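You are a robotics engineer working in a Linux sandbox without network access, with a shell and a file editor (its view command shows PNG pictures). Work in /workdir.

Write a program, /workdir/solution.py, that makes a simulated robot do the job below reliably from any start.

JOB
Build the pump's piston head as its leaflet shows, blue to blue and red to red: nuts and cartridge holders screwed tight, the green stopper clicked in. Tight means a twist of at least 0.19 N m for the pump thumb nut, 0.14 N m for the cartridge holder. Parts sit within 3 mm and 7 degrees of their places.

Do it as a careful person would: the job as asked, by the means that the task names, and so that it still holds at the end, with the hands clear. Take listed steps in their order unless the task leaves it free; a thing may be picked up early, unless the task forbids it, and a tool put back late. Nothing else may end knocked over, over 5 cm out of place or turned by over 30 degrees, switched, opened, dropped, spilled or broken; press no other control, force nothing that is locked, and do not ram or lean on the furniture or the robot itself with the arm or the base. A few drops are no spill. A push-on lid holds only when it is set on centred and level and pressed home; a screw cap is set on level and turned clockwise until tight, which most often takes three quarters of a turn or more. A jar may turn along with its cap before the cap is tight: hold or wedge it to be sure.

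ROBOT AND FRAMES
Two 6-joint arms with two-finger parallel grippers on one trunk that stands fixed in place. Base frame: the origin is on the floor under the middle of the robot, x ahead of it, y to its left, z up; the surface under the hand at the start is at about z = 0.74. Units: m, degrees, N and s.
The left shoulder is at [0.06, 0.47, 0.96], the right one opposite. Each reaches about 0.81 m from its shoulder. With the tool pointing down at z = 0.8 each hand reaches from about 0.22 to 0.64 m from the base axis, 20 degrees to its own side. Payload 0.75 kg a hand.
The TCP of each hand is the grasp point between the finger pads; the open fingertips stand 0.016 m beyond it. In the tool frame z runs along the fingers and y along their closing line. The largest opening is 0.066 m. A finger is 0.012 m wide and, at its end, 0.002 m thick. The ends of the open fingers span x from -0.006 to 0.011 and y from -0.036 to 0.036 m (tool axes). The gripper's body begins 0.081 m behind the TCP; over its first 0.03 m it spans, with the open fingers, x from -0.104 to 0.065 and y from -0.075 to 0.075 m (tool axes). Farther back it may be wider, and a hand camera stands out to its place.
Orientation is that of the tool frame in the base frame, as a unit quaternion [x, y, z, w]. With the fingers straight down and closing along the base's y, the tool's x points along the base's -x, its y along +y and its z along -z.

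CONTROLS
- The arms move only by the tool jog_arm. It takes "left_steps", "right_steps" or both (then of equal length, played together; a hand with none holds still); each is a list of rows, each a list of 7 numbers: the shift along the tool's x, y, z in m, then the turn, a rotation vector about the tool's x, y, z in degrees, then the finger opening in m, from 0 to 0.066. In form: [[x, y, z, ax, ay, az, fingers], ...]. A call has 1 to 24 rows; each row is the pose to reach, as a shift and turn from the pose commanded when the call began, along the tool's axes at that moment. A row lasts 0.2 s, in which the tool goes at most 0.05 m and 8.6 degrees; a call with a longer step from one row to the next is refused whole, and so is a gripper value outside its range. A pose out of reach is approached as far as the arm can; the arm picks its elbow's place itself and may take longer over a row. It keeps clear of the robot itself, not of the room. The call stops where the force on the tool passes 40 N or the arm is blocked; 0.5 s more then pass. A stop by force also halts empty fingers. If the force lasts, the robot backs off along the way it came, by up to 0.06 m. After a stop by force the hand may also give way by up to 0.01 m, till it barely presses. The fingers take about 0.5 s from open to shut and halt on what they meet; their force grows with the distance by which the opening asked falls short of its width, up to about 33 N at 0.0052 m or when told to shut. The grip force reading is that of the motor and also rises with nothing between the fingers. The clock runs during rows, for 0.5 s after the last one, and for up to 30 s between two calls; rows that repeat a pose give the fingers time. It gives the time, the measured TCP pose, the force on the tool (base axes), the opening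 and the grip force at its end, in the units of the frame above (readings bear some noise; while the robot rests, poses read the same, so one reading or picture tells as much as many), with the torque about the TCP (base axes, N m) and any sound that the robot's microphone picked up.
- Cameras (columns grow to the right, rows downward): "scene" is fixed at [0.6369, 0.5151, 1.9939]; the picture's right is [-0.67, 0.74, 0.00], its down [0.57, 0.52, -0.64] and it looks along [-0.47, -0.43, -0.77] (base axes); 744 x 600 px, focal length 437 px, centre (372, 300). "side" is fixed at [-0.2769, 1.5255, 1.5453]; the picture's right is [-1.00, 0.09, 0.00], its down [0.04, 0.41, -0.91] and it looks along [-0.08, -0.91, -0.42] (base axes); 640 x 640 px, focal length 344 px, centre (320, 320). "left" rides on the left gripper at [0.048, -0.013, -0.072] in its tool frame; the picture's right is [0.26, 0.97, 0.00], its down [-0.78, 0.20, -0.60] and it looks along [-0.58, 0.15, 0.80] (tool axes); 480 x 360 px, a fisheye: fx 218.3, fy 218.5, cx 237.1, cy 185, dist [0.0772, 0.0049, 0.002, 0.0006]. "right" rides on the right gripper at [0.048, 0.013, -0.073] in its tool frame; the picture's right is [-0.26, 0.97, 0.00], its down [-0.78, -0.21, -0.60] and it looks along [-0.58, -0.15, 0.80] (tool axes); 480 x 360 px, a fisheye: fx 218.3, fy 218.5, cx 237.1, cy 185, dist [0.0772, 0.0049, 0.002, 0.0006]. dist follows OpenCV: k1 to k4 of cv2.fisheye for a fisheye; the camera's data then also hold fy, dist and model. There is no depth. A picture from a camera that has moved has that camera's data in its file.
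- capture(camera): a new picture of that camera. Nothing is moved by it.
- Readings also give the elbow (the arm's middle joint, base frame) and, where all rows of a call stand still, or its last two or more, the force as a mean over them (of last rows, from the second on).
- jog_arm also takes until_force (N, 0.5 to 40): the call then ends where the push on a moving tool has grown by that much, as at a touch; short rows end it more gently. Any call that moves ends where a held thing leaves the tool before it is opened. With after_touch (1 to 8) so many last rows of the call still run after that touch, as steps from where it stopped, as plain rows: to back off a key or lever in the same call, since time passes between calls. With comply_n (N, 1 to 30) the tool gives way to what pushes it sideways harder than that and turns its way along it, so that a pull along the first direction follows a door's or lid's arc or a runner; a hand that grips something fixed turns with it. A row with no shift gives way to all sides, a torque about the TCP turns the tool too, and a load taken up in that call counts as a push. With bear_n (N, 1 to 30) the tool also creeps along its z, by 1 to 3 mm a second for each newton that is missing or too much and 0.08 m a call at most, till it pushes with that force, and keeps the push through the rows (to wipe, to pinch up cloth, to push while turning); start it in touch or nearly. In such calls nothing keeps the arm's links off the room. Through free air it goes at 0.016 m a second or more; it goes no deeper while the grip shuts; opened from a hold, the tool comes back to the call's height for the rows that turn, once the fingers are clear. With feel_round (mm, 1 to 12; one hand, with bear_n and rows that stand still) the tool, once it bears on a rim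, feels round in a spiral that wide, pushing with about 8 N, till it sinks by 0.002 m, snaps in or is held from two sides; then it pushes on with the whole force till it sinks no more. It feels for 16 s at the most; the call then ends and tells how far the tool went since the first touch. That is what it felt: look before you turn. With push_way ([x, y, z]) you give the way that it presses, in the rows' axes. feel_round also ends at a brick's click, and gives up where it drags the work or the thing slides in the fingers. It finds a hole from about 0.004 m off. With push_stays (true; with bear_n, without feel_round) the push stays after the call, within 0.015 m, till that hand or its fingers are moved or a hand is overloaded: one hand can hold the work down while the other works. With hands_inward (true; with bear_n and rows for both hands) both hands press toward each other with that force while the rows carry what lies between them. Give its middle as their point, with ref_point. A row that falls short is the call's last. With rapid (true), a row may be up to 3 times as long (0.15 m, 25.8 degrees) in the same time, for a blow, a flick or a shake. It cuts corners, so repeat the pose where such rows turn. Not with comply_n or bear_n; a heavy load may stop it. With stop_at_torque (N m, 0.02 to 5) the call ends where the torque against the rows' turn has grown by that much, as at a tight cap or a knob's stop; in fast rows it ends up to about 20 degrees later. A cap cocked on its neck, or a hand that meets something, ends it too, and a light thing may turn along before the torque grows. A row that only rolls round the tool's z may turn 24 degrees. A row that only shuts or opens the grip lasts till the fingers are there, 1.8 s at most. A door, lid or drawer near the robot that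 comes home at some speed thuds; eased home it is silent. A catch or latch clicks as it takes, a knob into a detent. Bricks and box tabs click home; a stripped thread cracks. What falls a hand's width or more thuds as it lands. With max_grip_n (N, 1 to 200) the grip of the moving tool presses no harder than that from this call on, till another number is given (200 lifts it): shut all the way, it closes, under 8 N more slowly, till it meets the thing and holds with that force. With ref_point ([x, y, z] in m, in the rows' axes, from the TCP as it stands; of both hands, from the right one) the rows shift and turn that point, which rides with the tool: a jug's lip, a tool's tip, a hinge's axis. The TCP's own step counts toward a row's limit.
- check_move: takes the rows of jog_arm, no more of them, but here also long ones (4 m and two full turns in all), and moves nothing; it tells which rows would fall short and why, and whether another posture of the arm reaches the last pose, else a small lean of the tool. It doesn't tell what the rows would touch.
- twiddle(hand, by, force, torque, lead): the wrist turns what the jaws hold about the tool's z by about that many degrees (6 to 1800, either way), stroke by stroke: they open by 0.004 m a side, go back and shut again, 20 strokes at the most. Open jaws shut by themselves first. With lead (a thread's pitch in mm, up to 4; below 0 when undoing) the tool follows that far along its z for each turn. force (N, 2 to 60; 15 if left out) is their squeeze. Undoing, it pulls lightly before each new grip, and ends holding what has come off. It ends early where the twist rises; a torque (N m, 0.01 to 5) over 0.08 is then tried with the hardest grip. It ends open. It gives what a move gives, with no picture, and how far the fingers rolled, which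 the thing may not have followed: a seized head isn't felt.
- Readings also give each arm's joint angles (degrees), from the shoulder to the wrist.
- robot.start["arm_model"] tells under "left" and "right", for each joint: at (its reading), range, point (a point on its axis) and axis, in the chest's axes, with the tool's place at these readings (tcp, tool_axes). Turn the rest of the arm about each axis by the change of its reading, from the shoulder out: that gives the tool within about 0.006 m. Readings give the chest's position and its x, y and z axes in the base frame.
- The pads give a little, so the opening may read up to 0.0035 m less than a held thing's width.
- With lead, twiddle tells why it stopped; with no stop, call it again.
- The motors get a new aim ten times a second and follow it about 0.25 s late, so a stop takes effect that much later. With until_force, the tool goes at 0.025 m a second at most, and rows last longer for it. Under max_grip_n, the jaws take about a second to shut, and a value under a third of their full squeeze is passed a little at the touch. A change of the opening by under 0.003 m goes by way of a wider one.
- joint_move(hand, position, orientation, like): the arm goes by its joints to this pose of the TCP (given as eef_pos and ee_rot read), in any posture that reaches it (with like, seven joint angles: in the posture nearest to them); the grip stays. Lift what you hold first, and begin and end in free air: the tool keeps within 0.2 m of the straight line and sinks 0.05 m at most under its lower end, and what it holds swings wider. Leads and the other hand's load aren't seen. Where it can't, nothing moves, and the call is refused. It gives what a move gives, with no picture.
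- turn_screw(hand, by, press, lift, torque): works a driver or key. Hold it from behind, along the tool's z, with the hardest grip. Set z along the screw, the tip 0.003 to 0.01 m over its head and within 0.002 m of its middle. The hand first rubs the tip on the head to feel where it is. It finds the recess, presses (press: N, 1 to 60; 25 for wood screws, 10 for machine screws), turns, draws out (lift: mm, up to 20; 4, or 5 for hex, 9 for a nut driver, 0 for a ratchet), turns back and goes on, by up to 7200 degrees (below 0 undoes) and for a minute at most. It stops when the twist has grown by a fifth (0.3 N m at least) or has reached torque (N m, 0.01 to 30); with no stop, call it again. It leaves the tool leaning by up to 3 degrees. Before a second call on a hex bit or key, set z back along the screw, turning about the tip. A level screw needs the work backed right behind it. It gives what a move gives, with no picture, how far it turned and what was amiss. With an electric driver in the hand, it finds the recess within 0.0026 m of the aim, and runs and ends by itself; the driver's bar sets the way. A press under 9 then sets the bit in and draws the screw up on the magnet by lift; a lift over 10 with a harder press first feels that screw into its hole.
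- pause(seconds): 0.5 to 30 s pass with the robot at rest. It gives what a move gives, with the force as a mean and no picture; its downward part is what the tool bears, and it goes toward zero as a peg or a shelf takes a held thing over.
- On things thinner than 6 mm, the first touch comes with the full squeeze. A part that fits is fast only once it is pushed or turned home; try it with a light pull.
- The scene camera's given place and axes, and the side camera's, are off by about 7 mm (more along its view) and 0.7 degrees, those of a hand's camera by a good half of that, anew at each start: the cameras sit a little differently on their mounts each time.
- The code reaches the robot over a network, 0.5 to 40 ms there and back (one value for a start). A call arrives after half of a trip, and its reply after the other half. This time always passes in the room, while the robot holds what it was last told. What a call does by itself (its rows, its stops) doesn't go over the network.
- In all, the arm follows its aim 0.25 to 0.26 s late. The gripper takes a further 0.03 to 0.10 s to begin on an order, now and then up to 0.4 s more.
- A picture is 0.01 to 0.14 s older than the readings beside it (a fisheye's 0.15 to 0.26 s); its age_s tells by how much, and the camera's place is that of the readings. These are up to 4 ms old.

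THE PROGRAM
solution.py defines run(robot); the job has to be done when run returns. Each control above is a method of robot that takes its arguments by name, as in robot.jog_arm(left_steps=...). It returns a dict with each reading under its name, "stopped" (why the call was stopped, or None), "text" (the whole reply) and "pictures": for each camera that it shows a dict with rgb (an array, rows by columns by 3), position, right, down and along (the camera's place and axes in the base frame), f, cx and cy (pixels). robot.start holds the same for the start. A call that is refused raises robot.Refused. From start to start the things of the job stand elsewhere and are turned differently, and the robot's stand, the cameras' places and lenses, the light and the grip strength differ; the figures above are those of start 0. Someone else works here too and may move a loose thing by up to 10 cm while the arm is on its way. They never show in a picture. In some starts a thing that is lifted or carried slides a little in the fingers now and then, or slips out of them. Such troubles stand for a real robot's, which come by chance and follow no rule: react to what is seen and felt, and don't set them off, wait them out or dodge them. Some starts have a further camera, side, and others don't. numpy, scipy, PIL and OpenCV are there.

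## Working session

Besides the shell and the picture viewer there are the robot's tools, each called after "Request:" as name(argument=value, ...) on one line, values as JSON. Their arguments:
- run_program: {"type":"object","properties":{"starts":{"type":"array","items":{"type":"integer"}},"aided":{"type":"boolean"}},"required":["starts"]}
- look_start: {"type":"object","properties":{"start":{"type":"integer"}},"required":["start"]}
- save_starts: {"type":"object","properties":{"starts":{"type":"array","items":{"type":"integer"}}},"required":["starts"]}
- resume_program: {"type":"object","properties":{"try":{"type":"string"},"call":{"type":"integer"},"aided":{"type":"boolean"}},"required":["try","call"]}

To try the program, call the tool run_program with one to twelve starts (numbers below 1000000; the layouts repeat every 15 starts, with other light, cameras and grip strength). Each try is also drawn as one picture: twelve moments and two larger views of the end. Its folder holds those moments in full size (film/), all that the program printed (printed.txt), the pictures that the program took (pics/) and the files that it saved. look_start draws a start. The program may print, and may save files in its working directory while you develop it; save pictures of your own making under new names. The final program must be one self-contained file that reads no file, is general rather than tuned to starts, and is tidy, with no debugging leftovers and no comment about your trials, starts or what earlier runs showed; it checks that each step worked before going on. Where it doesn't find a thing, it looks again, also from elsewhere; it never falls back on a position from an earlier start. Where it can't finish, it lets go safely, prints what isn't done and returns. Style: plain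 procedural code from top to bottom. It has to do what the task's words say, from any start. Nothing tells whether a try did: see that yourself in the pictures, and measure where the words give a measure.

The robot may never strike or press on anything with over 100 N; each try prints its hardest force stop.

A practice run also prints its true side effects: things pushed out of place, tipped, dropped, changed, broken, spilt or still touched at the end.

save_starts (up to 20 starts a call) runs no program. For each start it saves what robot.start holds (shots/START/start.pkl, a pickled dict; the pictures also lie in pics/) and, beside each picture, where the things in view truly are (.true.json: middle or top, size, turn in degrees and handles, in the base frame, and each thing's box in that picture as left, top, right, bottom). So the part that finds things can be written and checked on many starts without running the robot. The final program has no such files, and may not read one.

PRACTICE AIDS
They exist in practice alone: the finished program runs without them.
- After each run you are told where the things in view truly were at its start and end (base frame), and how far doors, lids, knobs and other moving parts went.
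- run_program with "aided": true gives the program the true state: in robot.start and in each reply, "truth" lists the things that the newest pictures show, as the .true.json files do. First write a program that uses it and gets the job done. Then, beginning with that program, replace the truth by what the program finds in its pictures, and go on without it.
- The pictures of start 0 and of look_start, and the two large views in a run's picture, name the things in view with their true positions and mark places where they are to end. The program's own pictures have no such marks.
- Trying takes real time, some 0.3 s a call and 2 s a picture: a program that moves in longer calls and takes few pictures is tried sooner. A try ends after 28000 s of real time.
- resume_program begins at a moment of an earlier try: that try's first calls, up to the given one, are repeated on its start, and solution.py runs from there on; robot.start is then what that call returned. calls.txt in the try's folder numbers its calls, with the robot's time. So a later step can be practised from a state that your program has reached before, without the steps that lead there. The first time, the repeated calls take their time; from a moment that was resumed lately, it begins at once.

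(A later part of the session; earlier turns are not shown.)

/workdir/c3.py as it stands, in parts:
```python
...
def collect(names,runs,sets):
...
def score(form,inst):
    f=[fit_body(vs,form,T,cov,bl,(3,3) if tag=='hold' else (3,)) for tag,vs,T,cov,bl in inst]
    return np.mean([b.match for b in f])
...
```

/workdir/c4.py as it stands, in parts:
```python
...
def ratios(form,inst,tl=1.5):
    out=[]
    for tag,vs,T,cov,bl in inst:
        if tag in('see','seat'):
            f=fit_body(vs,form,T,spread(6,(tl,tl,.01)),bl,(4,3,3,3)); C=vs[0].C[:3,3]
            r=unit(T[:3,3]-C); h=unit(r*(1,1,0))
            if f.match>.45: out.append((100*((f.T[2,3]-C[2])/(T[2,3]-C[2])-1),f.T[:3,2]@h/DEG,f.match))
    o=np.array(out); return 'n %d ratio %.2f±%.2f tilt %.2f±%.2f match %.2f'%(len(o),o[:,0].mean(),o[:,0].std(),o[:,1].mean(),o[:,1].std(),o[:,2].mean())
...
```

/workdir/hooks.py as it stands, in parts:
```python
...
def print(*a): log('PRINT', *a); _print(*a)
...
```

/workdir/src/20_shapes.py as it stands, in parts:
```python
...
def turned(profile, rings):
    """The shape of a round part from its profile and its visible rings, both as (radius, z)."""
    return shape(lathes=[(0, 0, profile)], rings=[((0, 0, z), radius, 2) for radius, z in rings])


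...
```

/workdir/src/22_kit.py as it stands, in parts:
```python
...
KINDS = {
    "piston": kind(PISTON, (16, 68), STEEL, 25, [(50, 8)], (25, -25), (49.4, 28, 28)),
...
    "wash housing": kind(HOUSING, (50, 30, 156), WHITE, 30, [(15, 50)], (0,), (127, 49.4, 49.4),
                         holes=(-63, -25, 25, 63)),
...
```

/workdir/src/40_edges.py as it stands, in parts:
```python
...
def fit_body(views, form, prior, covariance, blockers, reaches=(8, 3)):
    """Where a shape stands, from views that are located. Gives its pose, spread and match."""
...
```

View /workdir/v/a.png

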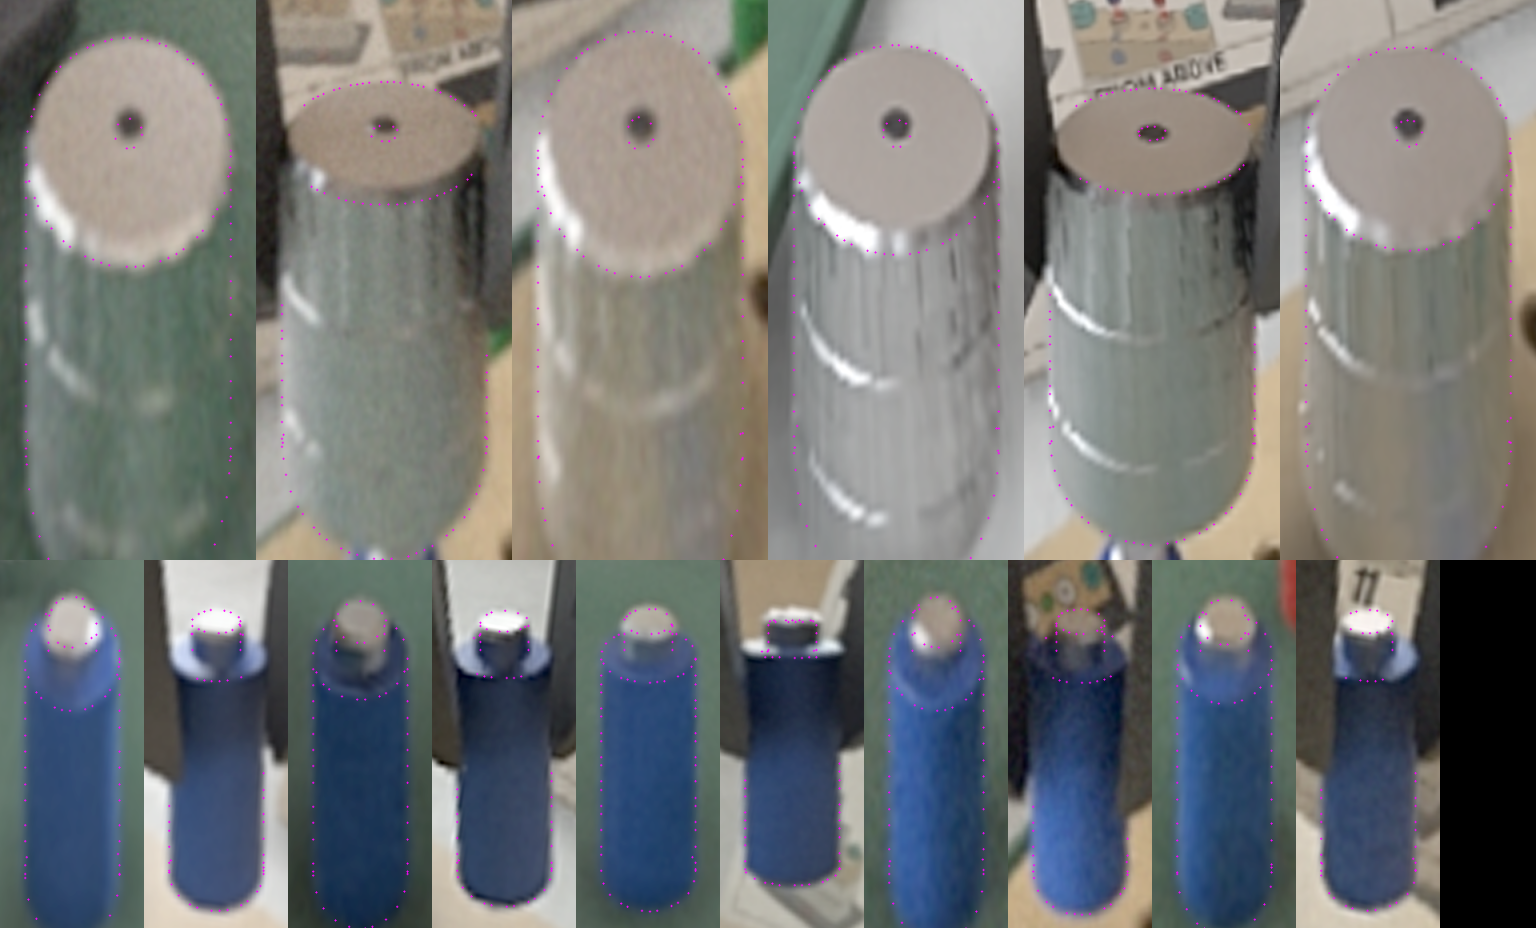

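```bash
cd /workdir; cat > c5.py <<'E'
from c4 import *
import multiprocessing as mp
cv2.setNumThreads(1)
M={'stopper':(lambda rt,zt,r0,z0,r1,z1,R,zc,rc,H:turned([(rt,zt),(r0,z0),(r1,z0),(r1,z1),(R,z1),(R,zc)],[(rt,zt),(r1,z0),(R,z1),(R,zc),(rc,H)]),[2.3,.2,3,8,4.9,38,7.4,58.5,6,60]),
 'cartridge holder':(lambda Rb,zb,R,zc,rc,H,r,zr:turned([(Rb,0),(Rb,21),(R,21),(R,zc)],[(Rb,zb),(R,zc),(rc,H),(r,zr)]),[12.6,.3,12.8,36.7,11.8,38,1.7,38]),
 'thumb nut':(lambda R,n,zc,rc,H,r,zr:turned([(8,0),(8,n),(R,n),(R,zc)],[(R,n),(rc,H),(r,zr)]),[12.7,4.5,16.7,12.7,16.7,3,16.7]),
 'inlet cartridge':(lambda R,rb,zb,z,r,H:turned([(R,0),(R,z),(r,z),(r,H)],[(rb,zb),(R,z),(r,H)]),[5.9,5.9,.5,27.3,3.0,31.4]),}
def job(k):
    I=collect([k]+['outlet cartridge']*('inlet' in k),[os.path.basename(r) for r in sys.argv[2:]],[]); inst=sum(I.values(),[])
    F,x=M[k]; x=np.array(x,float); out=[k,len(inst),'old %.3f'%score(KINDS[k].shape,inst),ratios(KINDS[k].shape,inst,.3),'\n']
    for h in (.4,.3,.25):
        inst=[(t,vs,fit_body(vs,F(*x),T,cov,bl,(4,3,3)).T if t=='hold' else T,cov,bl) for t,vs,T,cov,bl in inst]
        for i in range(len(x)):
            s=[score(F(*(x+d*h*np.eye(len(x))[i])),inst) for d in (-1,0,1)]
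            c=2*s[1]-s[0]-s[2]; x[i]+=h*(np.clip((s[2]-s[0])/2/c,-1.5,1.5) if c>0 else 1.5*np.sign(s[2]-s[0]))
    return out+['new %.3f'%score(F(*x),inst),ratios(F(*x),inst,.3),x]
with mp.Pool(2) as P:
    for r in P.map(job,[k for k in M if any(a in k for a in sys.argv[1].split(','))],1): print(*r)
E
time python3 c5.py stopper,holder,nut,inlet runs/018_start{45,46,48,52,53}
```

```text
stopper 15 old 0.695 n 8 ratio 0.55±1.10 tilt -0.39±0.66 match 0.73 
 new 0.693 n 8 ratio -0.06±0.63 tilt -0.41±0.53 match 0.74 [ 2.82 -0.02  3.3   7.38  4.72 38.03  7.31 58.4   5.82 59.74]
cartridge holder 26 old 0.690 n 16 ratio -0.10±1.11 tilt 0.90±1.65 match 0.65 
 new 0.680 n 16 ratio 0.03±0.87 tilt 0.81±1.36 match 0.67 [12.92  0.41 12.84 37.09 11.64 37.96  1.66 37.87]
thumb nut 25 old 0.793 n 14 ratio 0.50±0.81 tilt 0.35±0.45 match 0.83 
 new 0.791 n 14 ratio -0.06±0.80 tilt 0.35±0.46 match 0.83 [12.7   4.95 17.4  12.63 16.73  2.97 16.82]
inlet cartridge 28 old 0.771 n 18 ratio 0.35±1.31 tilt -0.02±0.35 match 0.75 
 new 0.771 n 18 ratio 0.28±1.41 tilt -0.01±0.34 match 0.75 [ 5.88  5.73  0.72 27.49  3.01 31.54]
real	0m11.922s
user	0m20.922s
sys	0m0.495s
```

```bash
cd /workdir; grep -n "PRINT" runs/018_start52/log.txt runs/018_start48/log.txt | cut -c1-120 | head -5; grep -B6 "doesn't hold" runs/018_start52/log.txt | cut -c1-150; awk '/FIT thumb nut -/{c++} /STROKES/{if(c)exit} c==1' runs/018_start52/log.txt | grep "TAKE\|see \|gripped\|hold\|press\|sink\|heard\|SEATED" | sed 's/  */ /g; s/\[ /[/g; s/camjump \[[^]]*\] //; s/\(\.[0-9]\)[0-9]\([] ]\)/\1\2/g; s/ F \[.* \([-0-9.]*\) *\] w.*//; s/^ *[0-9.]* //; s/press \[\([^ ]* [^ ]* [^ ]*\) [^]]*\]/[\1]/' | cut -c1-170 | paste -sd' ' | sed 's/ \(hold\|SEATED\|see\|gripped\)/\n\1/g' | cut -c1-420; grep -B8 -A3 "right arm was stopped"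 runs/018_start48/log.txt | cut -c1-150
```

```text
runs/018_start52/log.txt:125: 230.7 PRINT Looking again, as the left hand doesn't hold the piston seal.
runs/018_start52/log.txt:565:1126.5 PRINT The piston head is built.
runs/018_start48/log.txt:419: 929.6 PRINT Looking again, as the right arm was stopped: it fell short.
runs/018_start48/log.txt:426: 940.8 PRINT Looking again, as the stopper is not where it was expected.
runs/018_start48/log.txt:505:1074.5 PRINT Looking again, as the left arm was stopped: stopped in row 1 (left hand): the 
 224.7   see v29 cam 0.83/275 fits 0.31/0.30 0.77/0.77 moved [ -0.53 -11.11   0.05   0.01   0.02   0.  ]
 226.6    glide [ 2.58 -1.58  0.92 -0.06 -0.32  0.29] F [-5.7  3.   4.5] w 33.7
 227.5    steer [ 1.53 -0.01  0.66  0.36 -0.03  0.13] F [-2.7  0.8  3.4] w 33.7
 228.4    steer [ 1.52 -0.01  0.57  0.37  0.01  0.21] F [0.  0.6 1.8] w 33.7
 229.3    steer [ 0.38  0.51  0.45  0.5   0.14 -0.23] F [-4.   0.9  2.4] w 33.7
 230.7    gripped 16 N [-0.21 -0.67  0.12  0.08  0.39 -0.27] F [-3.9  0.3  2.5] w 0.0
 230.7 PRINT Looking again, as the left hand doesn't hold the piston seal.
TAKE thumb nut right cost 3.3 direct True from [-215.7 -229.3 -2.1 -35.9 18.4] lean 45 q [47. 19. 130. 4. 24. -103.] to [-0. -63.]
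see v49 cam 0.66/83 fits 0.79/0.7 0.79/0.7 moved [-1.8 -0.4 -0.1 -0.3 1.5 -1.0]
gripped 20 N [1.0 0.8 1.6 0.1 -0.2 -0.0]
hold v50 cam 0.68/462 fits 0.89/0.8 0.90/0.8 0.90/0.8 moved [0.7 0.0 -1.1 0.6 -1.0 0.1 ] at [-3.1 -60.1 144.6 -0.8 -0.7 ]
hold v51 cam 0.67/481 fits 0.90/0.8 0.90/0.8 0.90/0.8 moved [0.0 0.0 -0.0 0.2 -0.1 0.1] at [-0.8 -60.6 134.2 -0.4 -0.7] [-0.5 -63.1 125.0] [-0. -62.8 124.8] [0. -62.8 124.8] [-1.6 -63.1 124.9] [-1.4 -62.9 124.8] [-0.6 -62.5 124.6] [1.0 -63.4 124.1] [1.6 -63.7 123.4] [1.8 -63.6 123.0] [-1.1 -61.5 125.0] [-1.0 -61.5 125.0] [0.9 -65.1 125.] [1.0 -65.0 124.9] [0.9 -64.7 124.5] [0.6 -62.0 124.7] [1.3 -62.0 124.1] [2.0 -62
hold v52 cam 0.66/436 fits 0.87/0.8 0.87/0.8 0.87/0.7 moved [0.0 0.0 -0.0 0.0 0.1 0.0] at [-1.0 -60.3 145.8 -1.5 0.8]
hold v53 cam 0.68/451 fits 0.93/0.8 0.93/0.8 0.94/0.8 moved [0.1 -0.0 -0.0 0.0 -0.1 0.0] at [-0.8 -61.4 147.5 -0.4 -0.1]
hold v54 cam 0.67/495 fits 0.92/0.8 0.92/0.8 0.92/0.8 moved [-0.0 0.0 -0.0 -0.0 0.0 0. ] at [-0.3 -63.3 130.7 0.1 0.0] [-0.1 -63.8 124.8] [0.2 -63.2 124.7] [0.8 -63.0 124.4] [-0.4 -63.3 125.1] [0.1 -62.4 124.9] [-0.0 -62.7 124.9] [0.8 -63.4 124.6] [1.4 -63.4 123.7] [1.7 -63.2 123.3] [-0.9 -61.2 124.9] [-1.4 -61.6 124.8] [0.2 -65.3 124.7] [0.2 -64.8 124.7] [0.2 -64.7 124.7] [0.4 -61.2 125.2] [0.6 -61.2 125.1] [1.0 -60
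hold v55 cam 0.66/390 fits 0.88/0.8 0.88/0.8 0.88/0.8 moved [-0.1 -0.1 0.0 -0.2 -0.0 -0.1] at [0.1 -60.3 146.8 -1.5 1.6 ]
hold v56 cam 0.68/457 fits 0.91/0.8 0.90/0.8 0.91/0.8 moved [0.0 0.0 -0.0 0.0 0.0 0.0] at [-0.3 -61.9 146.3 0. 0.1 ]
hold v57 cam 0.68/502 fits 0.91/0.8 0.92/0.8 0.91/0.8 moved [-0.0 -0.0 0.0 -0.1 -0.1 -0.0] at [-0.3 -61.8 131.3 0.2 0.1] [0.4 -63.0 125.0] [0.3 -62.9 125.0] [0.2 -62.9 125.0] [-0.1 -63.3 124.9] [0.3 -62.9 124.8] [0.2 -62.9 124.8] [0.8 -63.4 124.4] [1.4 -63.6 123.7] [1.7 -63.4 123.3] [-1.5 -62.5 124.8] [-1.1 -62.3 124.8] [-0.3 -65.6 124.9] [-0.0 -65.4 124.9] [-0.0 -65.3 124.9] [1.7 -62.1 124.3] [1.7 -62.5 123.4] [2.5 
SEATED thumb nut v58 cam 0.69/346 fits 0.24/0.2 0.85/0.8 0.85/0.8 0.30/0.3 [0.4 -0.7 4.7 0.4 0.3 -0. ]
 923.5    glide [ 3.4  -2.15  0.46 -0.21 -0.2  -0.41] F [-16.4 -15.1  -3.3] w 13.6
 923.5   hold v80 cam 0.76/272 fits 0.82/0.70 0.78/0.66 0.70/0.59 moved [ 0.59  1.12  0.09  1.33 -0.54  0.1 ] camjump [ 0.13 -0.16 -0.3 ] at [  4.29  
 924.5    steer [ 2.27  0.48  2.22  1.58 -0.12 -0.28] F [-5.7 -3.  -0.1] w 13.6
 925.4    steer [ 0.2  -0.3  -1.72  1.19  0.74  0.18] F [-7.  -5.1  1.2] w 13.6
 926.7    press [  3.02   1.77 112.15   1.12  -1.66] F [-10.3  -8.6   0.1] w 13.6
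 927.6    press [  1.74   1.95 111.15   1.55  -1.44] F [-14.8 -12.5   1.2] w 13.6
 928.5    press [  1.74   1.93 111.05   2.08  -1.31] F [-14.5 -10.4   0.7] w 13.6
 929.6    guess [  4.65  -0.54 161.13  18.31  32.24] F [ 9.8  8.1 -2.5] w 13.6
 929.6 PRINT Looking again, as the right arm was stopped: it fell short.
 933.7   hold v81 cam 0.68/260 fits 0.76/0.68 0.74/0.67 0.74/0.68 moved [-0.08  1.14 -0.23  1.24  0.06  0.08] camjump [ 0.28 -0.94 -0.44] at [-154.88 
 935.7    glide [-1.13 -0.65  1.32  0.02 -0.33  0.32] F [-6.6 -9.3  2.9] w 13.6
 935.7   hold v82 cam 0.68/220 fits 0.81/0.73 0.81/0.73 0.74/0.66 moved [ 0.05  0.3   0.1   0.47 -0.06 -0.01] camjump [-0.11  0.08  0.19] at [-156.91 
```

```bash
cd /workdir && wc -l src/* && cat src/10_maths.py src/20_shapes.py src/22_kit.py
```

```text
  128 src/10_maths.py
   61 src/20_shapes.py
  102 src/22_kit.py
  209 src/30_arms.py
  178 src/40_edges.py
   86 src/45_looking.py
  173 src/50_finding.py
  238 src/60_planning.py
   90 src/70_survey.py
  197 src/80_handling.py
   85 src/85_screwing.py
   98 src/90_job.py
 1645 total
"""Builds the pump's piston head in the leaflet's order.

The hand cameras locate themselves on the kit tray's edges, which also teaches each arm where it
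truly is. Every part is found, gripped with the lean that its place needs, looked at in the fingers,
set in and checked before the next one is fetched. Units are metres and radians, except where a
name or a comment says millimetres or degrees.
"""
import itertools
from types import SimpleNamespace

import cv2
import numpy as np
from scipy.linalg import block_diag
from scipy.spatial.transform import Rotation

DEG = np.pi / 180
MM = 0.001
UP = np.array([0.0, 0.0, 1.0])
HANDS = ("left", "right")
OTHER = {"left": "right", "right": "left"}
SIDE = {"left": 1, "right": -1}

# What is known of the robot and of the things on the table; run() fills it in.
cell = SimpleNamespace()


class Trouble(Exception):
    """A step did not work out."""


# ---------------------------------------------------------------- poses

def rot_x(a):
    c, s = np.cos(a), np.sin(a)
    return np.array([[1, 0, 0], [0, c, -s], [0, s, c]])


def rot_y(a):
    c, s = np.cos(a), np.sin(a)
    return np.array([[c, 0, s], [0, 1, 0], [-s, 0, c]])


def rot_z(a):
    c, s = np.cos(a), np.sin(a)
    return np.array([[c, -s, 0], [s, c, 0], [0, 0, 1]])


def turn_matrix(vector):
    return cv2.Rodrigues(np.array(vector, float))[0]


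def turn_vector(matrix):
    return Rotation.from_matrix(matrix).as_rotvec()


def pose(position=(0, 0, 0), axes=np.eye(3)):
    T = np.eye(4)
    T[:3, :3], T[:3, 3] = axes, position
    return T


def inverse(T):
    return pose(-T[:3, 3] @ T[:3, :3], T[:3, :3].T)


def carried(T, points):
    """Points of the frame T, given in the frame that T stands in."""
    return np.asarray(points) @ T[:3, :3].T + T[:3, 3]


def within(T, points):
    """Points as the frame T sees them."""
    return (np.asarray(points) - T[:3, 3]) @ T[:3, :3]


def shifted(T, shift):
    return pose(T[:3, 3] + shift, T[:3, :3])


def moved(T, step):
    """T shifted by step[:3] and turned about its own origin by the vector step[3:]."""
    return pose(T[:3, 3] + step[:3], turn_matrix(step[3:]) @ T[:3, :3])


def step_between(start, end):
    return np.r_[end[:3, 3] - start[:3, 3], turn_vector(end[:3, :3] @ start[:3, :3].T)]


def heading(vector):
    return np.arctan2(vector[1], vector[0])


def wrapped(angle):
    return (angle + np.pi) % (2 * np.pi) - np.pi


def tilt(T):
    return np.arccos(np.clip(T[2, 2], -1, 1))


def length(vectors):
    return np.linalg.norm(vectors, axis=-1)


def unit(vectors):
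    return vectors / (length(vectors)[..., None] + 1e-12)


def spread(mm, degrees):
    """Covariance of a pose step from its standard deviations."""
    return np.diag(np.r_[np.broadcast_to(mm, 3) * MM, np.broadcast_to(degrees, 3) * DEG] ** 2)


def respread(axes, covariance):
    """A covariance given along these axes, in the frame that they stand in."""
    both = np.kron(np.eye(2), axes)
    return both @ covariance @ both.T


def spread_at(covariance, offset):
    """The covariance of a pose step, for a point that rides along at this offset."""
    lever = np.eye(6)
    lever[:3, 3:] = np.cross(np.eye(3), offset).T
    return lever @ covariance @ lever.T


def without(things, *unwanted):
    return [thing for thing in things if not any(thing is other for other in unwanted)]

# ---------------------------------------------------------------- shapes

def shape(boxes=(), lathes=(), rings=(), lines=(), outline=(), filling=()):
    """Edges and solids of a thing, from millimetres.

    boxes: x0, x1, y0, y1, z0, z1; outline: hollow boxes of which only the contour shows; filling: boxes
    without edges; lathes: x, y and a profile of (radius, z); rings: centre, radius, axis; lines: two ends.
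    """
    edges, cones = [], []

    def add(points, ways, faces=np.zeros(6)):
        n = len(points)
        edges.append(np.c_[points, np.broadcast_to(ways, (n, 3)), np.tile(faces, (n, 1)), np.full(n, len(edges))])

    def add_line(a, b, faces=np.zeros(6)):
        size = length(b - a)
        n = max(2, int(size / np.clip(size / 100, 0.8 * MM, 3 * MM)))
        add(a + np.outer((np.arange(n) + 1) / (n + 1), b - a), unit(b - a), faces)

    def add_ring(centre, radius, axis):
        angles = np.linspace(0, 2 * np.pi, max(12, int(7 * radius / MM)), endpoint=False)[:, None]
        a, b = np.eye(3)[(axis + 1) % 3], np.eye(3)[(axis + 2) % 3]
        add(centre + radius * (np.cos(angles) * a + np.sin(angles) * b), np.cos(angles) * b - np.sin(angles) * a)

    def centred(box):
        low, high = np.reshape(box, (3, 2)).T * MM
        return (low + high) / 2, (high - low) / 2

    for index, (centre, half) in enumerate(map(centred, [*boxes, *outline])):
        for axis, i, j in itertools.product(range(3), (-1, 1), (-1, 1)):
            along, a, b = np.eye(3)[axis], i * np.eye(3)[(axis + 1) % 3], j * np.eye(3)[(axis + 2) % 3]
            add_line(centre + (a + b - along) * half, centre + (a + b + along) * half,
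                     np.r_[a, b] * (index >= len(boxes)))
    for x, y, profile in lathes:
        for (r0, z0), (r1, z1) in zip(profile, profile[1:]):
            if z1 > z0:
                cones.append(np.array([x, y, z0, z1, r0, r1]) * MM)
    for centre, radius, axis in rings:
        add_ring(np.array(centre) * MM, radius * MM, axis)
    for a, b in lines:
        add_line(np.array(a) * MM, np.array(b) * MM)
    solids = [centred(box) for box in [*boxes, *filling]]
    return SimpleNamespace(edges=np.vstack([np.zeros((0, 13)), *edges]), boxes=np.reshape(solids, (-1, 6)),
                           cones=np.reshape(cones, (-1, 6)))


def turned(profile, rings):
    """The shape of a round part from its profile and its visible rings, both as (radius, z)."""
    return shape(lathes=[(0, 0, profile)], rings=[((0, 0, z), radius, 2) for radius, z in rings])


def collar(radius, height, chamfer=0.8):
    """A ring with chamfered edges that slides on a piston."""
    wall = [(radius, chamfer), (radius, height - chamfer)]
    return turned(wall, wall + [(radius - chamfer, height), (4.3, height - 0.3)])


def mirrored(*rings):
    return [((x, side * y, z), radius, axis) for (x, y, z), radius, axis in rings for side in (-1, 1)]


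# ---------------------------------------------------------------- the kit

# The tray's frame stands on its floor under the middle of the drive block; y points to the blue side.
TRAY_FLOOR, TABLE_TOP = 0.746, 0.740
TRAY_LOW, TRAY_HIGH = np.array([-210, -349.5]) * MM, np.array([108.7, 349.5]) * MM
TRAY_COLOUR = (0.44, 0.58, 0.52)
STANDS = [(-80.6, -49.3, 234.4, 315.6, 0, 17.5), (-78.5, -51.3, -243.3, -166.3, 0, 11.2),
          (-75.2, -54.4, -300.1, -279.4, 0, 9.1)]
FIXTURES = shape(filling=STANDS + [(-52, 52, -92, 92, 0, 130)])
TRAY = shape(
    boxes=STANDS + [(-25.1, 25.1, -78, 78, 12, 49.4)],
    outline=[(-51.3, 51.3, -91.8, 91.8, 0, 15), (-210, 108.7, -349.5, 349.5, -6, 2.4)],
    filling=[(-52, 52, -92, 92, 0, 13), (-210, 108.7, -349.5, 349.5, -6, 0), (-210, -205, -349.5, 349.5, -6, 2.4),
             (104, 108.7, -349.5, 349.5, -6, 2.4), (-210, 108.7, -349.5, -345, -6, 2.4),
             (-210, 108.7, 345, 349.5, -6, 2.4)],
    lathes=[(0, y, [(2.85, 49.4), (2.85, 124), (1, 127)]) for y in (-63, 63)],
    rings=mirrored(((0, 25, 49.4), 7.9, 2), ((-41.1, 25, 15), 7.8, 2))
    + [((-64.9, -229.8, 11.2), 6.2, 2), ((-64.9, -179.8, 11.2), 6.2, 2), ((-64.8, -289.7, 9.1), 3.1, 2)],
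    lines=[((-189, -60, 0.3), (-189, 60, 0.3))] + [((-206, y, 0.3), (-189, y, 0.3)) for y in (-60, 60)])
LABEL = shape(filling=[(-210, -185, -65, 65, 0, 20)])
TABLE = shape(filling=[(-2000, 2000, -2000, 2000, -200, -6)])
PISTON_STANDS = np.array([(-65, 250), (-65, 300)]) * MM
LEAFLET = shape(filling=[(0, 20, -210, 210, -10, 297)],
                lines=[((0, -210, z), (0, 210, z)) for z in (0, 297)] + [((0, y, 0), (0, y, 297)) for y in (-210, 210)])
TRUNK = SimpleNamespace(T=np.eye(4), shape=shape(filling=[(-200, 186, -650, 650, 700, 840)]))

PISTON = turned([(7.9, 0), (7.9, 25.5), (4, 25.5), (4, 66), (2.5, 68)], [(7.9, 0), (7.9, 25.5), (3.2, 67.5)])
NUT = turned([(8, 0), (8, 4.5), (12.7, 4.5), (12.7, 16.7)], [(12.7, 4.5), (12.7, 16.7), (3, 16.7)])
CARTRIDGE = turned([(5.9, 0), (5.9, 27.3), (3, 27.3), (3, 31.4)], [(5.9, 0.5), (5.9, 27.3), (3, 31.4)])
HOLDER = turned([(12.6, 0), (12.6, 37.4)], [(12.5, 0.3), (12.6, 37.4), (1.7, 37.4)])
STOPPER = turned([(3.1, 0), (3.1, 7.5), (4.8, 7.5), (4.8, 38.2), (7.3, 38.2), (7.3, 59.2)],
                 [(3.1, 0.5), (7.3, 38.2), (7.3, 59.2)])
HOUSING = shape(boxes=[(-25.1, 25.1, -78, 78, 0, 29.7)],
                rings=mirrored(((0, 25, 29.7), 4.1, 2), ((0, 63, 29.7), 3.1, 2)))
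HEAD = shape(boxes=[(-25.1, 25.1, -78, 78, 0, 33.5)], lathes=[(0, y, [(8, 33.5), (8, 41.5)]) for y in (-25, 25)],
             rings=[((0, 0, 33.5), 2.9, 2)] + mirrored(((0, 63, 33.5), 2.9, 2), ((0, 25, 41.2), 5.8, 2),
                                                      ((-18.5, 25, 33.5), 3.9, 2), ((-25.1, 25, 17.6), 6.3, 0)))


# Colours as ranges of hue in degrees, saturation and value, with the table's grey as white.
BRASS, ORANGE = ((31, 62), (0.33, 1), (0.4, 2)), ((13, 31), (0.38, 1), (0.5, 2))
TAN, TEAL = ((27, 52), (0.18, 0.55), (0.5, 2)), ((176, 198), (0.36, 1), (0.25, 2))
BLUE, RED = ((208, 240), (0.33, 1), (0.2, 2)), ((-14, 13), (0.3, 1), (0.2, 2))
GREEN, BLACK = ((110, 140), (0.36, 1), (0.2, 2)), ((175, 480), (0, 0.3), (0, 0.6))
WHITE, STEEL = ((0, 360), (0, 0.18), (1.02, 3)), ((0, 360), (0, 0.18), (0.52, 3))


def kind(form, size, colour, face, grips, seats, levels, holes=(), lead=0, tight=0):
    """A kind of part, from millimetres.

    size: width, height and, of a block, length; face: the height at which its colour shows best;
    grips: (height, width) where the fingertips may hold it; seats: y of its places on the tray;
    levels: the height of its foot where it meets its guide, where it may be let go and when it is home;
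    holes: y of the dark holes by which a pale part is told from the table;
    lead: the pitch of its thread; tight: the twist in N m at which that is tight.
    """
    width, height, long = np.array([*size, 0][:3]) * MM
    entry_z, release_z, seat_z = np.array(levels) * MM
    return SimpleNamespace(shape=form, radius=width / 2, height=height, long=long, colour=colour, face=face * MM,
                           grips=np.array(grips) * MM, seats=np.array(seats) * MM, holes=np.array(holes) * MM,
                           seat_z=seat_z, entry=entry_z - seat_z, release=release_z - seat_z,
                           lead=lead * MM, tight=tight)


# In the leaflet's order.
KINDS = {
    "piston": kind(PISTON, (16, 68), STEEL, 25, [(50, 8)], (25, -25), (49.4, 28, 28)),
    "guide bush": kind(collar(12, 12), (24, 12), BRASS, 12, [(6, 24)], (25, -25), (96, 78, 53.7)),
    "wash seal": kind(collar(10, 9), (20, 9), BLACK, 9, [(4.5, 20)], (25, -25), (96, 80, 65.7)),
    "wash housing": kind(HOUSING, (50, 30, 156), WHITE, 30, [(15, 50)], (0,), (127, 49.4, 49.4),
                         holes=(-63, -25, 25, 63)),
    "piston seal": kind(collar(10, 9), (20, 9), ORANGE, 9, [(4.5, 20)], (25, -25), (96, 85, 79.4)),
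    "pump head": kind(HEAD, (50, 42, 156), TAN, 33, [(18, 50)], (0,), (127, 80, 80)),
    "thumb nut": kind(NUT, (26, 17), TEAL, 15, [(9, 26)], (63, -63), (127, 119.7, 114), lead=1, tight=0.19),
    "inlet cartridge": kind(CARTRIDGE, (12, 32), BLUE, 12, [(21, 12)], (25,), (122, 104, 104)),
    "outlet cartridge": kind(CARTRIDGE, (12, 32), RED, 12, [(21, 12)], (-25,), (122, 104, 104)),
    "cartridge holder": kind(HOLDER, (26, 38), STEEL, 38, [(24, 26)], (25, -25), (136, 118.3, 114),
                             holes=(0,), lead=1.5, tight=0.14),
    "stopper": kind(STOPPER, (15, 60), GREEN, 49, [(48, 15)], (0,), (114, 106, 106)),
}


def plan_grid(low, high, pitch):
    """Places (x, y) of a map with x down its rows."""
    return np.dstack(np.meshgrid(*(np.arange(a, b, pitch) for a, b in zip(low, high)), indexing="ij"))


def on_tray(places):
    return ((places > TRAY_LOW) & (places < TRAY_HIGH)).all(-1)


def stand_heights(places):
    """The height of the stand at or close to each place; zero where there is none."""
    return np.max([top * MM * (np.abs(places / MM - ((x0 + x1) / 2, (y0 + y1) / 2))
                               < ((x1 - x0) / 2 + 5, (y1 - y0) / 2 + 15)).all(-1) for x0, x1, y0, y1, _, top in STANDS], 0)


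def floor_points(places, height=0.0):
    """Points at this height over the tray's floor or the table, for places (x, y) in the tray's frame."""
    levels = height + np.where(on_tray(places), 0, TABLE_TOP - TRAY_FLOOR)
    return carried(cell.tray.T, np.concatenate([places, levels[..., None]], -1))
```

```bash
cd /workdir && cat src/30_arms.py
```

```text
# ---------------------------------------------------------------- the arms

UPPER_ARM, FOREARM, HAND = np.array([0.05955, 0, 0.3]), 0.3, 0.1997
JOINT_SIGNS = {"left": np.array([-1, 1, 1, -1, 1, -1]), "right": np.ones(6)}
JOINT_LOW = np.array([-85, -45, 35, -110, 14, -168]) * DEG
JOINT_HIGH = np.array([85, 68, 150, 110, 122, 168]) * DEG
# Per joint, how far it moves the fingertips for each radian, roughly.
LEVERS = np.array([0.6, 0.6, 0.4, 0.2, 0.2, 0.06])
WIDEST = 0.066


def chain(arm, q):
    """The tool's pose at these joint angles, with the joints' axes and origins."""
    waist = rot_z(q[0])
    elbow = arm.shoulder + waist @ rot_y(q[1]) @ UPPER_ARM
    forearm = waist @ rot_y(q[1] + q[2] - np.pi / 2) @ rot_x(q[3])
    wrist = elbow + FOREARM * forearm[:, 0]
    hand = forearm @ rot_y(q[4])
    axes = np.array([UP, waist[:, 1], waist[:, 1], forearm[:, 0], forearm[:, 1], hand[:, 0]])
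    origins = np.array([arm.shoulder, arm.shoulder, elbow, wrist, wrist, wrist])
    return pose(wrist + HAND * hand[:, 0], hand @ rot_x(q[5]) @ rot_y(np.pi / 2)), axes, origins


def jacobian(arm, q):
    T, axes, origins = chain(arm, q)
    return np.vstack([np.cross(axes, T[:3, 3] - origins).T, axes.T])


def posture(arm, T):
    """Joint angles, elbow up, for one tool pose or an array of them."""
    wrist = T[..., :3, 3] - HAND * T[..., :3, 2] - arm.shoulder
    upper, kink = length(UPPER_ARM), np.arctan2(UPPER_ARM[0], UPPER_ARM[2])
    bend = np.arccos(np.clip((length(wrist) ** 2 - upper ** 2 - FOREARM ** 2) / (2 * upper * FOREARM), -1, 1))
    waist = np.arctan2(wrist[..., 1], wrist[..., 0])
    shoulder = (np.arctan2(length(wrist[..., :2]), wrist[..., 2]) - kink
                - np.arctan2(FOREARM * np.sin(bend), upper + FOREARM * np.cos(bend)))
    angles = np.stack([waist, shoulder + bend + kink - np.pi / 2], -1)
    forearm = Rotation.from_euler("ZY", angles.reshape(-1, 2)).as_matrix().reshape(T[..., :3, :3].shape)
    rest = np.swapaxes(forearm, -1, -2) @ T[..., :3, :3] @ rot_y(-np.pi / 2)
    return np.stack([waist, shoulder, bend + kink, np.arctan2(rest[..., 1, 0], -rest[..., 2, 0]),
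                     np.arccos(np.clip(rest[..., 0, 0], -1, 1)), np.arctan2(rest[..., 0, 1], rest[..., 0, 2])], -1)


def leeway(q):
    """How far a posture stays from the nearest joint limit; negative where it is out of reach."""
    return np.minimum(q - JOINT_LOW, JOINT_HIGH - q).min(-1)


def take_readings(reply):
    """Stores a reply's readings. The joint angles are refined by the tool's pose, which reads finer."""
    cell.reply = reply
    cell.sounds += [line for line in reply["text"].splitlines() if line.startswith("heard")]
    for hand, arm in cell.arms.items():
        q = np.delete(reply[hand + "_joint angles"], 2) * JOINT_SIGNS[hand] * DEG
        read = pose(reply[hand + "_eef_pos"], Rotation.from_quat(reply[hand + "_ee_rot"]).as_matrix())
        slope = jacobian(arm, q)
        weighted = slope.T @ np.linalg.inv(spread(0.05, 0.1))
        arm.q = q + np.linalg.solve(weighted @ slope + np.eye(6) / (0.03 * DEG) ** 2,
                                    weighted @ step_between(chain(arm, q)[0], read))
        arm.opening = reply[hand + "_grip_width"]


def error_terms(arm, q):
    """The ways in which the true tool pose departs from the read one, each scaled by its likely size."""
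    T, slope = chain(arm, q)[0], jacobian(arm, q)
    tray_turn = 3 * DEG * np.r_[np.cross(UP, T[:3, 3] - cell.tray.T[:3, 3]), UP]
    return np.c_[np.sqrt(spread((12, 12, 2.5), 0.4)), np.kron(np.eye(2), T[:3, :3]) @ np.sqrt(spread(1.2, 1.0)),
                 np.sqrt(spread(0, 1.8)) @ slope, 0.15 * DEG * slope, tray_turn]


def pose_error(arm, q):
    """The step from the read to the true tool pose and its covariance, as the camera's fixes tell."""
    fixes = sorted(arm.fixes, key=lambda fix: length(fix.q - q))[:25]
    postures = np.array([q] + [fix.q for fix in fixes])
    terms = np.vstack([error_terms(arm, q)] + [fix.terms for fix in fixes])
    joint = terms @ terms.T + np.kron(np.exp(-length(postures[:, None] - postures) / (60 * DEG)), spread(1.0, 0.5))
    if not fixes:
        return np.zeros(6), joint
    gain = np.linalg.solve(joint[6:, 6:] + block_diag(*[fix.spread for fix in fixes]), joint[6:, :6]).T
    return gain @ np.concatenate([fix.error for fix in fixes]), joint[:6, :6] - gain @ joint[6:, :6]


def tool_pose(arm):
    """Where the tool truly is."""
    return moved(chain(arm, arm.q)[0], pose_error(arm, arm.q)[0])


def motor_angles(arm, T):
    """The joint readings at which the tool truly stands at T."""
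    return posture(arm, moved(T, -pose_error(arm, posture(arm, T))[0]))


def joint_lag(arm, q, way):
    """How far each joint rests from its aim after moving this way (-1 to 1), by sag and friction."""
    _, _, origins = chain(arm, q)
    reach = length(origins[2:4, :2] - arm.shoulder[:2]) * (np.sign(q[1] + 0.196), 1)
    load = reach @ (7.6, 12.5) + 0.2
    sag = np.array([0, 0.19 * load, 0.36, 0, 0.1, 0]) * DEG
    friction = np.array([0.19, 0.54 + 0.09 * load, 0.46, 0.22, 0.27, 0.25]) * DEG
    return sag - way * friction + (1 - way) / 2 * arm.lags[0] + (1 + way) / 2 * arm.lags[1]


def send(arm, aims, openings=None, **options):
    """Sends joint aims as rows, dividing the steps that are too long for one row."""
    rows, last = [], arm.aim
    stride = 3 if options.get("rapid") else 1
    for aim, opening in zip(aims, np.broadcast_to(arm.asked if openings is None else openings, len(aims))):
        step = step_between(chain(arm, last)[0], chain(arm, aim)[0])
        count = 1 + int(max(length(step[:3]) / 0.047, length(step[3:]) / (8.2 * DEG)) / stride)
        rows += [(last + (aim - last) * (i + 1) / count, float(np.clip(opening, 0, WIDEST))) for i in range(count)]
        last = aim
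    for first in range(0, len(rows), 24):
        start, steps = inverse(chain(arm, arm.aim)[0]), []
        for arm.aim, arm.asked in rows[first:first + 24]:
            T = start @ chain(arm, arm.aim)[0]
            steps.append([*T[:3, 3].tolist(), *(turn_vector(T[:3, :3]) / DEG).tolist(), arm.asked])
        take_readings(cell.robot.jog_arm(**{arm.hand + "_steps": steps}, **options))
        if cell.reply["stopped"] or length((arm.q - arm.aim) * LEVERS) > 0.045:
            guess_aim(arm)
            raise Trouble(f"the {arm.hand} arm was stopped: {cell.reply['stopped'] or 'it fell short'}")


def guess_aim(arm):
    """After a stop the robot's aim is taken from where the arm rests, until it is restated."""
    arm.way, arm.aim_known = np.zeros(6), False
    arm.aim = arm.q - joint_lag(arm, arm.q, arm.way)


def leading_aims(arm, start, postures):
    """Aims that lead the joints from start through these postures, ahead of their friction."""
    aims = []
    for last, q in zip([start, *postures], postures):
        arm.way = np.clip(arm.way + (q - last) * LEVERS / (0.4 * MM), -1, 1)
        aims.append(q - joint_lag(arm, q, arm.way))
    return aims


def follow(arm, postures, free=True):
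    """Takes the arm through these postures. Where a move in free air ends tells more of the joints' lags."""
    run = (postures[-1] - [arm.q, *postures][-2]) * LEVERS
    aims = leading_aims(arm, arm.q, postures)
    send(arm, aims + aims[-1:])
    if free and arm.aim_known:
        miss = np.clip(arm.q - postures[-1], -0.4 * DEG, 0.4 * DEG) * (np.abs(run) > 0.8 * MM)
        arm.lags += 0.25 * miss * np.array([arm.way < 0, arm.way > 0])


def glide(arm, goal, pace=0.02, free=True):
    """Moves the tool straight to a true pose, by pace in each row and slower at the end."""
    start = chain(arm, arm.q)[0]
    step = step_between(start, chain(arm, motor_angles(arm, goal))[0])
    count = 2 + int(max(length(step[:3]) / pace, length(step[3:]) / (6 * DEG)))
    shares = 1 - (1 - np.arange(1, count + 1) / count) ** 1.4
    follow(arm, [posture(arm, moved(start, share * step)) for share in shares], free)


def steer(arm, frame, goal, press=0.0):
    """One fine step that takes a frame riding on the tool to the place and heading of goal.

    Waist and elbow stay held by their friction, the shoulder only lowers, by press more than needed,
    and the wrist, whose joints stick least, does the rest.
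    """
    read, axes, origins = chain(arm, arm.q)
    slope = np.vstack([np.cross(axes, (read @ frame)[:3, 3] - origins).T, axes.T])[[0, 1, 5, 2]]
    miss, turn = step_between(tool_pose(arm) @ frame, goal)[[0, 1, 5, 2]], np.zeros(6)
    turn[1] = max(np.linalg.solve(slope[:, [1, 3, 4, 5]], miss)[0], 0)
    turn[3:] = np.clip(np.linalg.solve(slope[:3, 3:], (miss - slope @ turn)[:3]), -4 * DEG, 4 * DEG)
    arm.way = np.r_[0, 1, 0, np.clip(turn[3:] / (0.12 * DEG), -0.7, 0.7)]
    aim = arm.q + turn - joint_lag(arm, arm.q, arm.way)
    aim[1] -= press / slope[3, 1]
    stuck = (arm.aim + 0.6 * turn - aim) * turn > 0
    aim[3:] = np.where(stuck, arm.aim + 0.6 * turn, aim)[3:]
    send(arm, [0.25 * arm.aim + 0.75 * aim, aim])


def settle(arm, frame, goal, tolerance):
    """Steers a frame over goal, for as long as it is off and has not sunk too low."""
    for _ in range(3):
        miss = (tool_pose(arm) @ frame - goal)[:3, 3]
        if (length(miss[:2]) < tolerance and miss[2] < 2.5 * MM) or miss[2] < -0.5 * MM:
            break
        steer(arm, frame, goal)


def sink(arm, depth, pace=0.005):
    """Lowers the aim straight down by depth from where the tool stands, pressing where it is held up."""
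    start = chain(arm, arm.q)[0]
    follow(arm, [posture(arm, shifted(start, -down * UP))
                 for down in np.linspace(0, depth, 2 + int(abs(depth) / pace))[1:]], free=False)


def relax(arm):
    """Takes all push out of the joints."""
    arm.way = np.zeros(6)
    send(arm, [arm.q - joint_lag(arm, arm.q, arm.way)])


def set_grip(arm, opening):
    send(arm, [arm.aim] * 3, opening)


def restate(arm, q):
    """Moves by the joints to a posture in free air, after which the robot's aim is known exactly."""
    aim = q - joint_lag(arm, q, np.zeros(6))
    T = chain(arm, aim)[0]
    take_readings(cell.robot.joint_move(hand=arm.hand, position=T[:3, 3].tolist(),
                                        orientation=Rotation.from_matrix(T[:3, :3]).as_quat().tolist()))
    arm.aim, arm.way, arm.aim_known = aim, np.zeros(6), True
```

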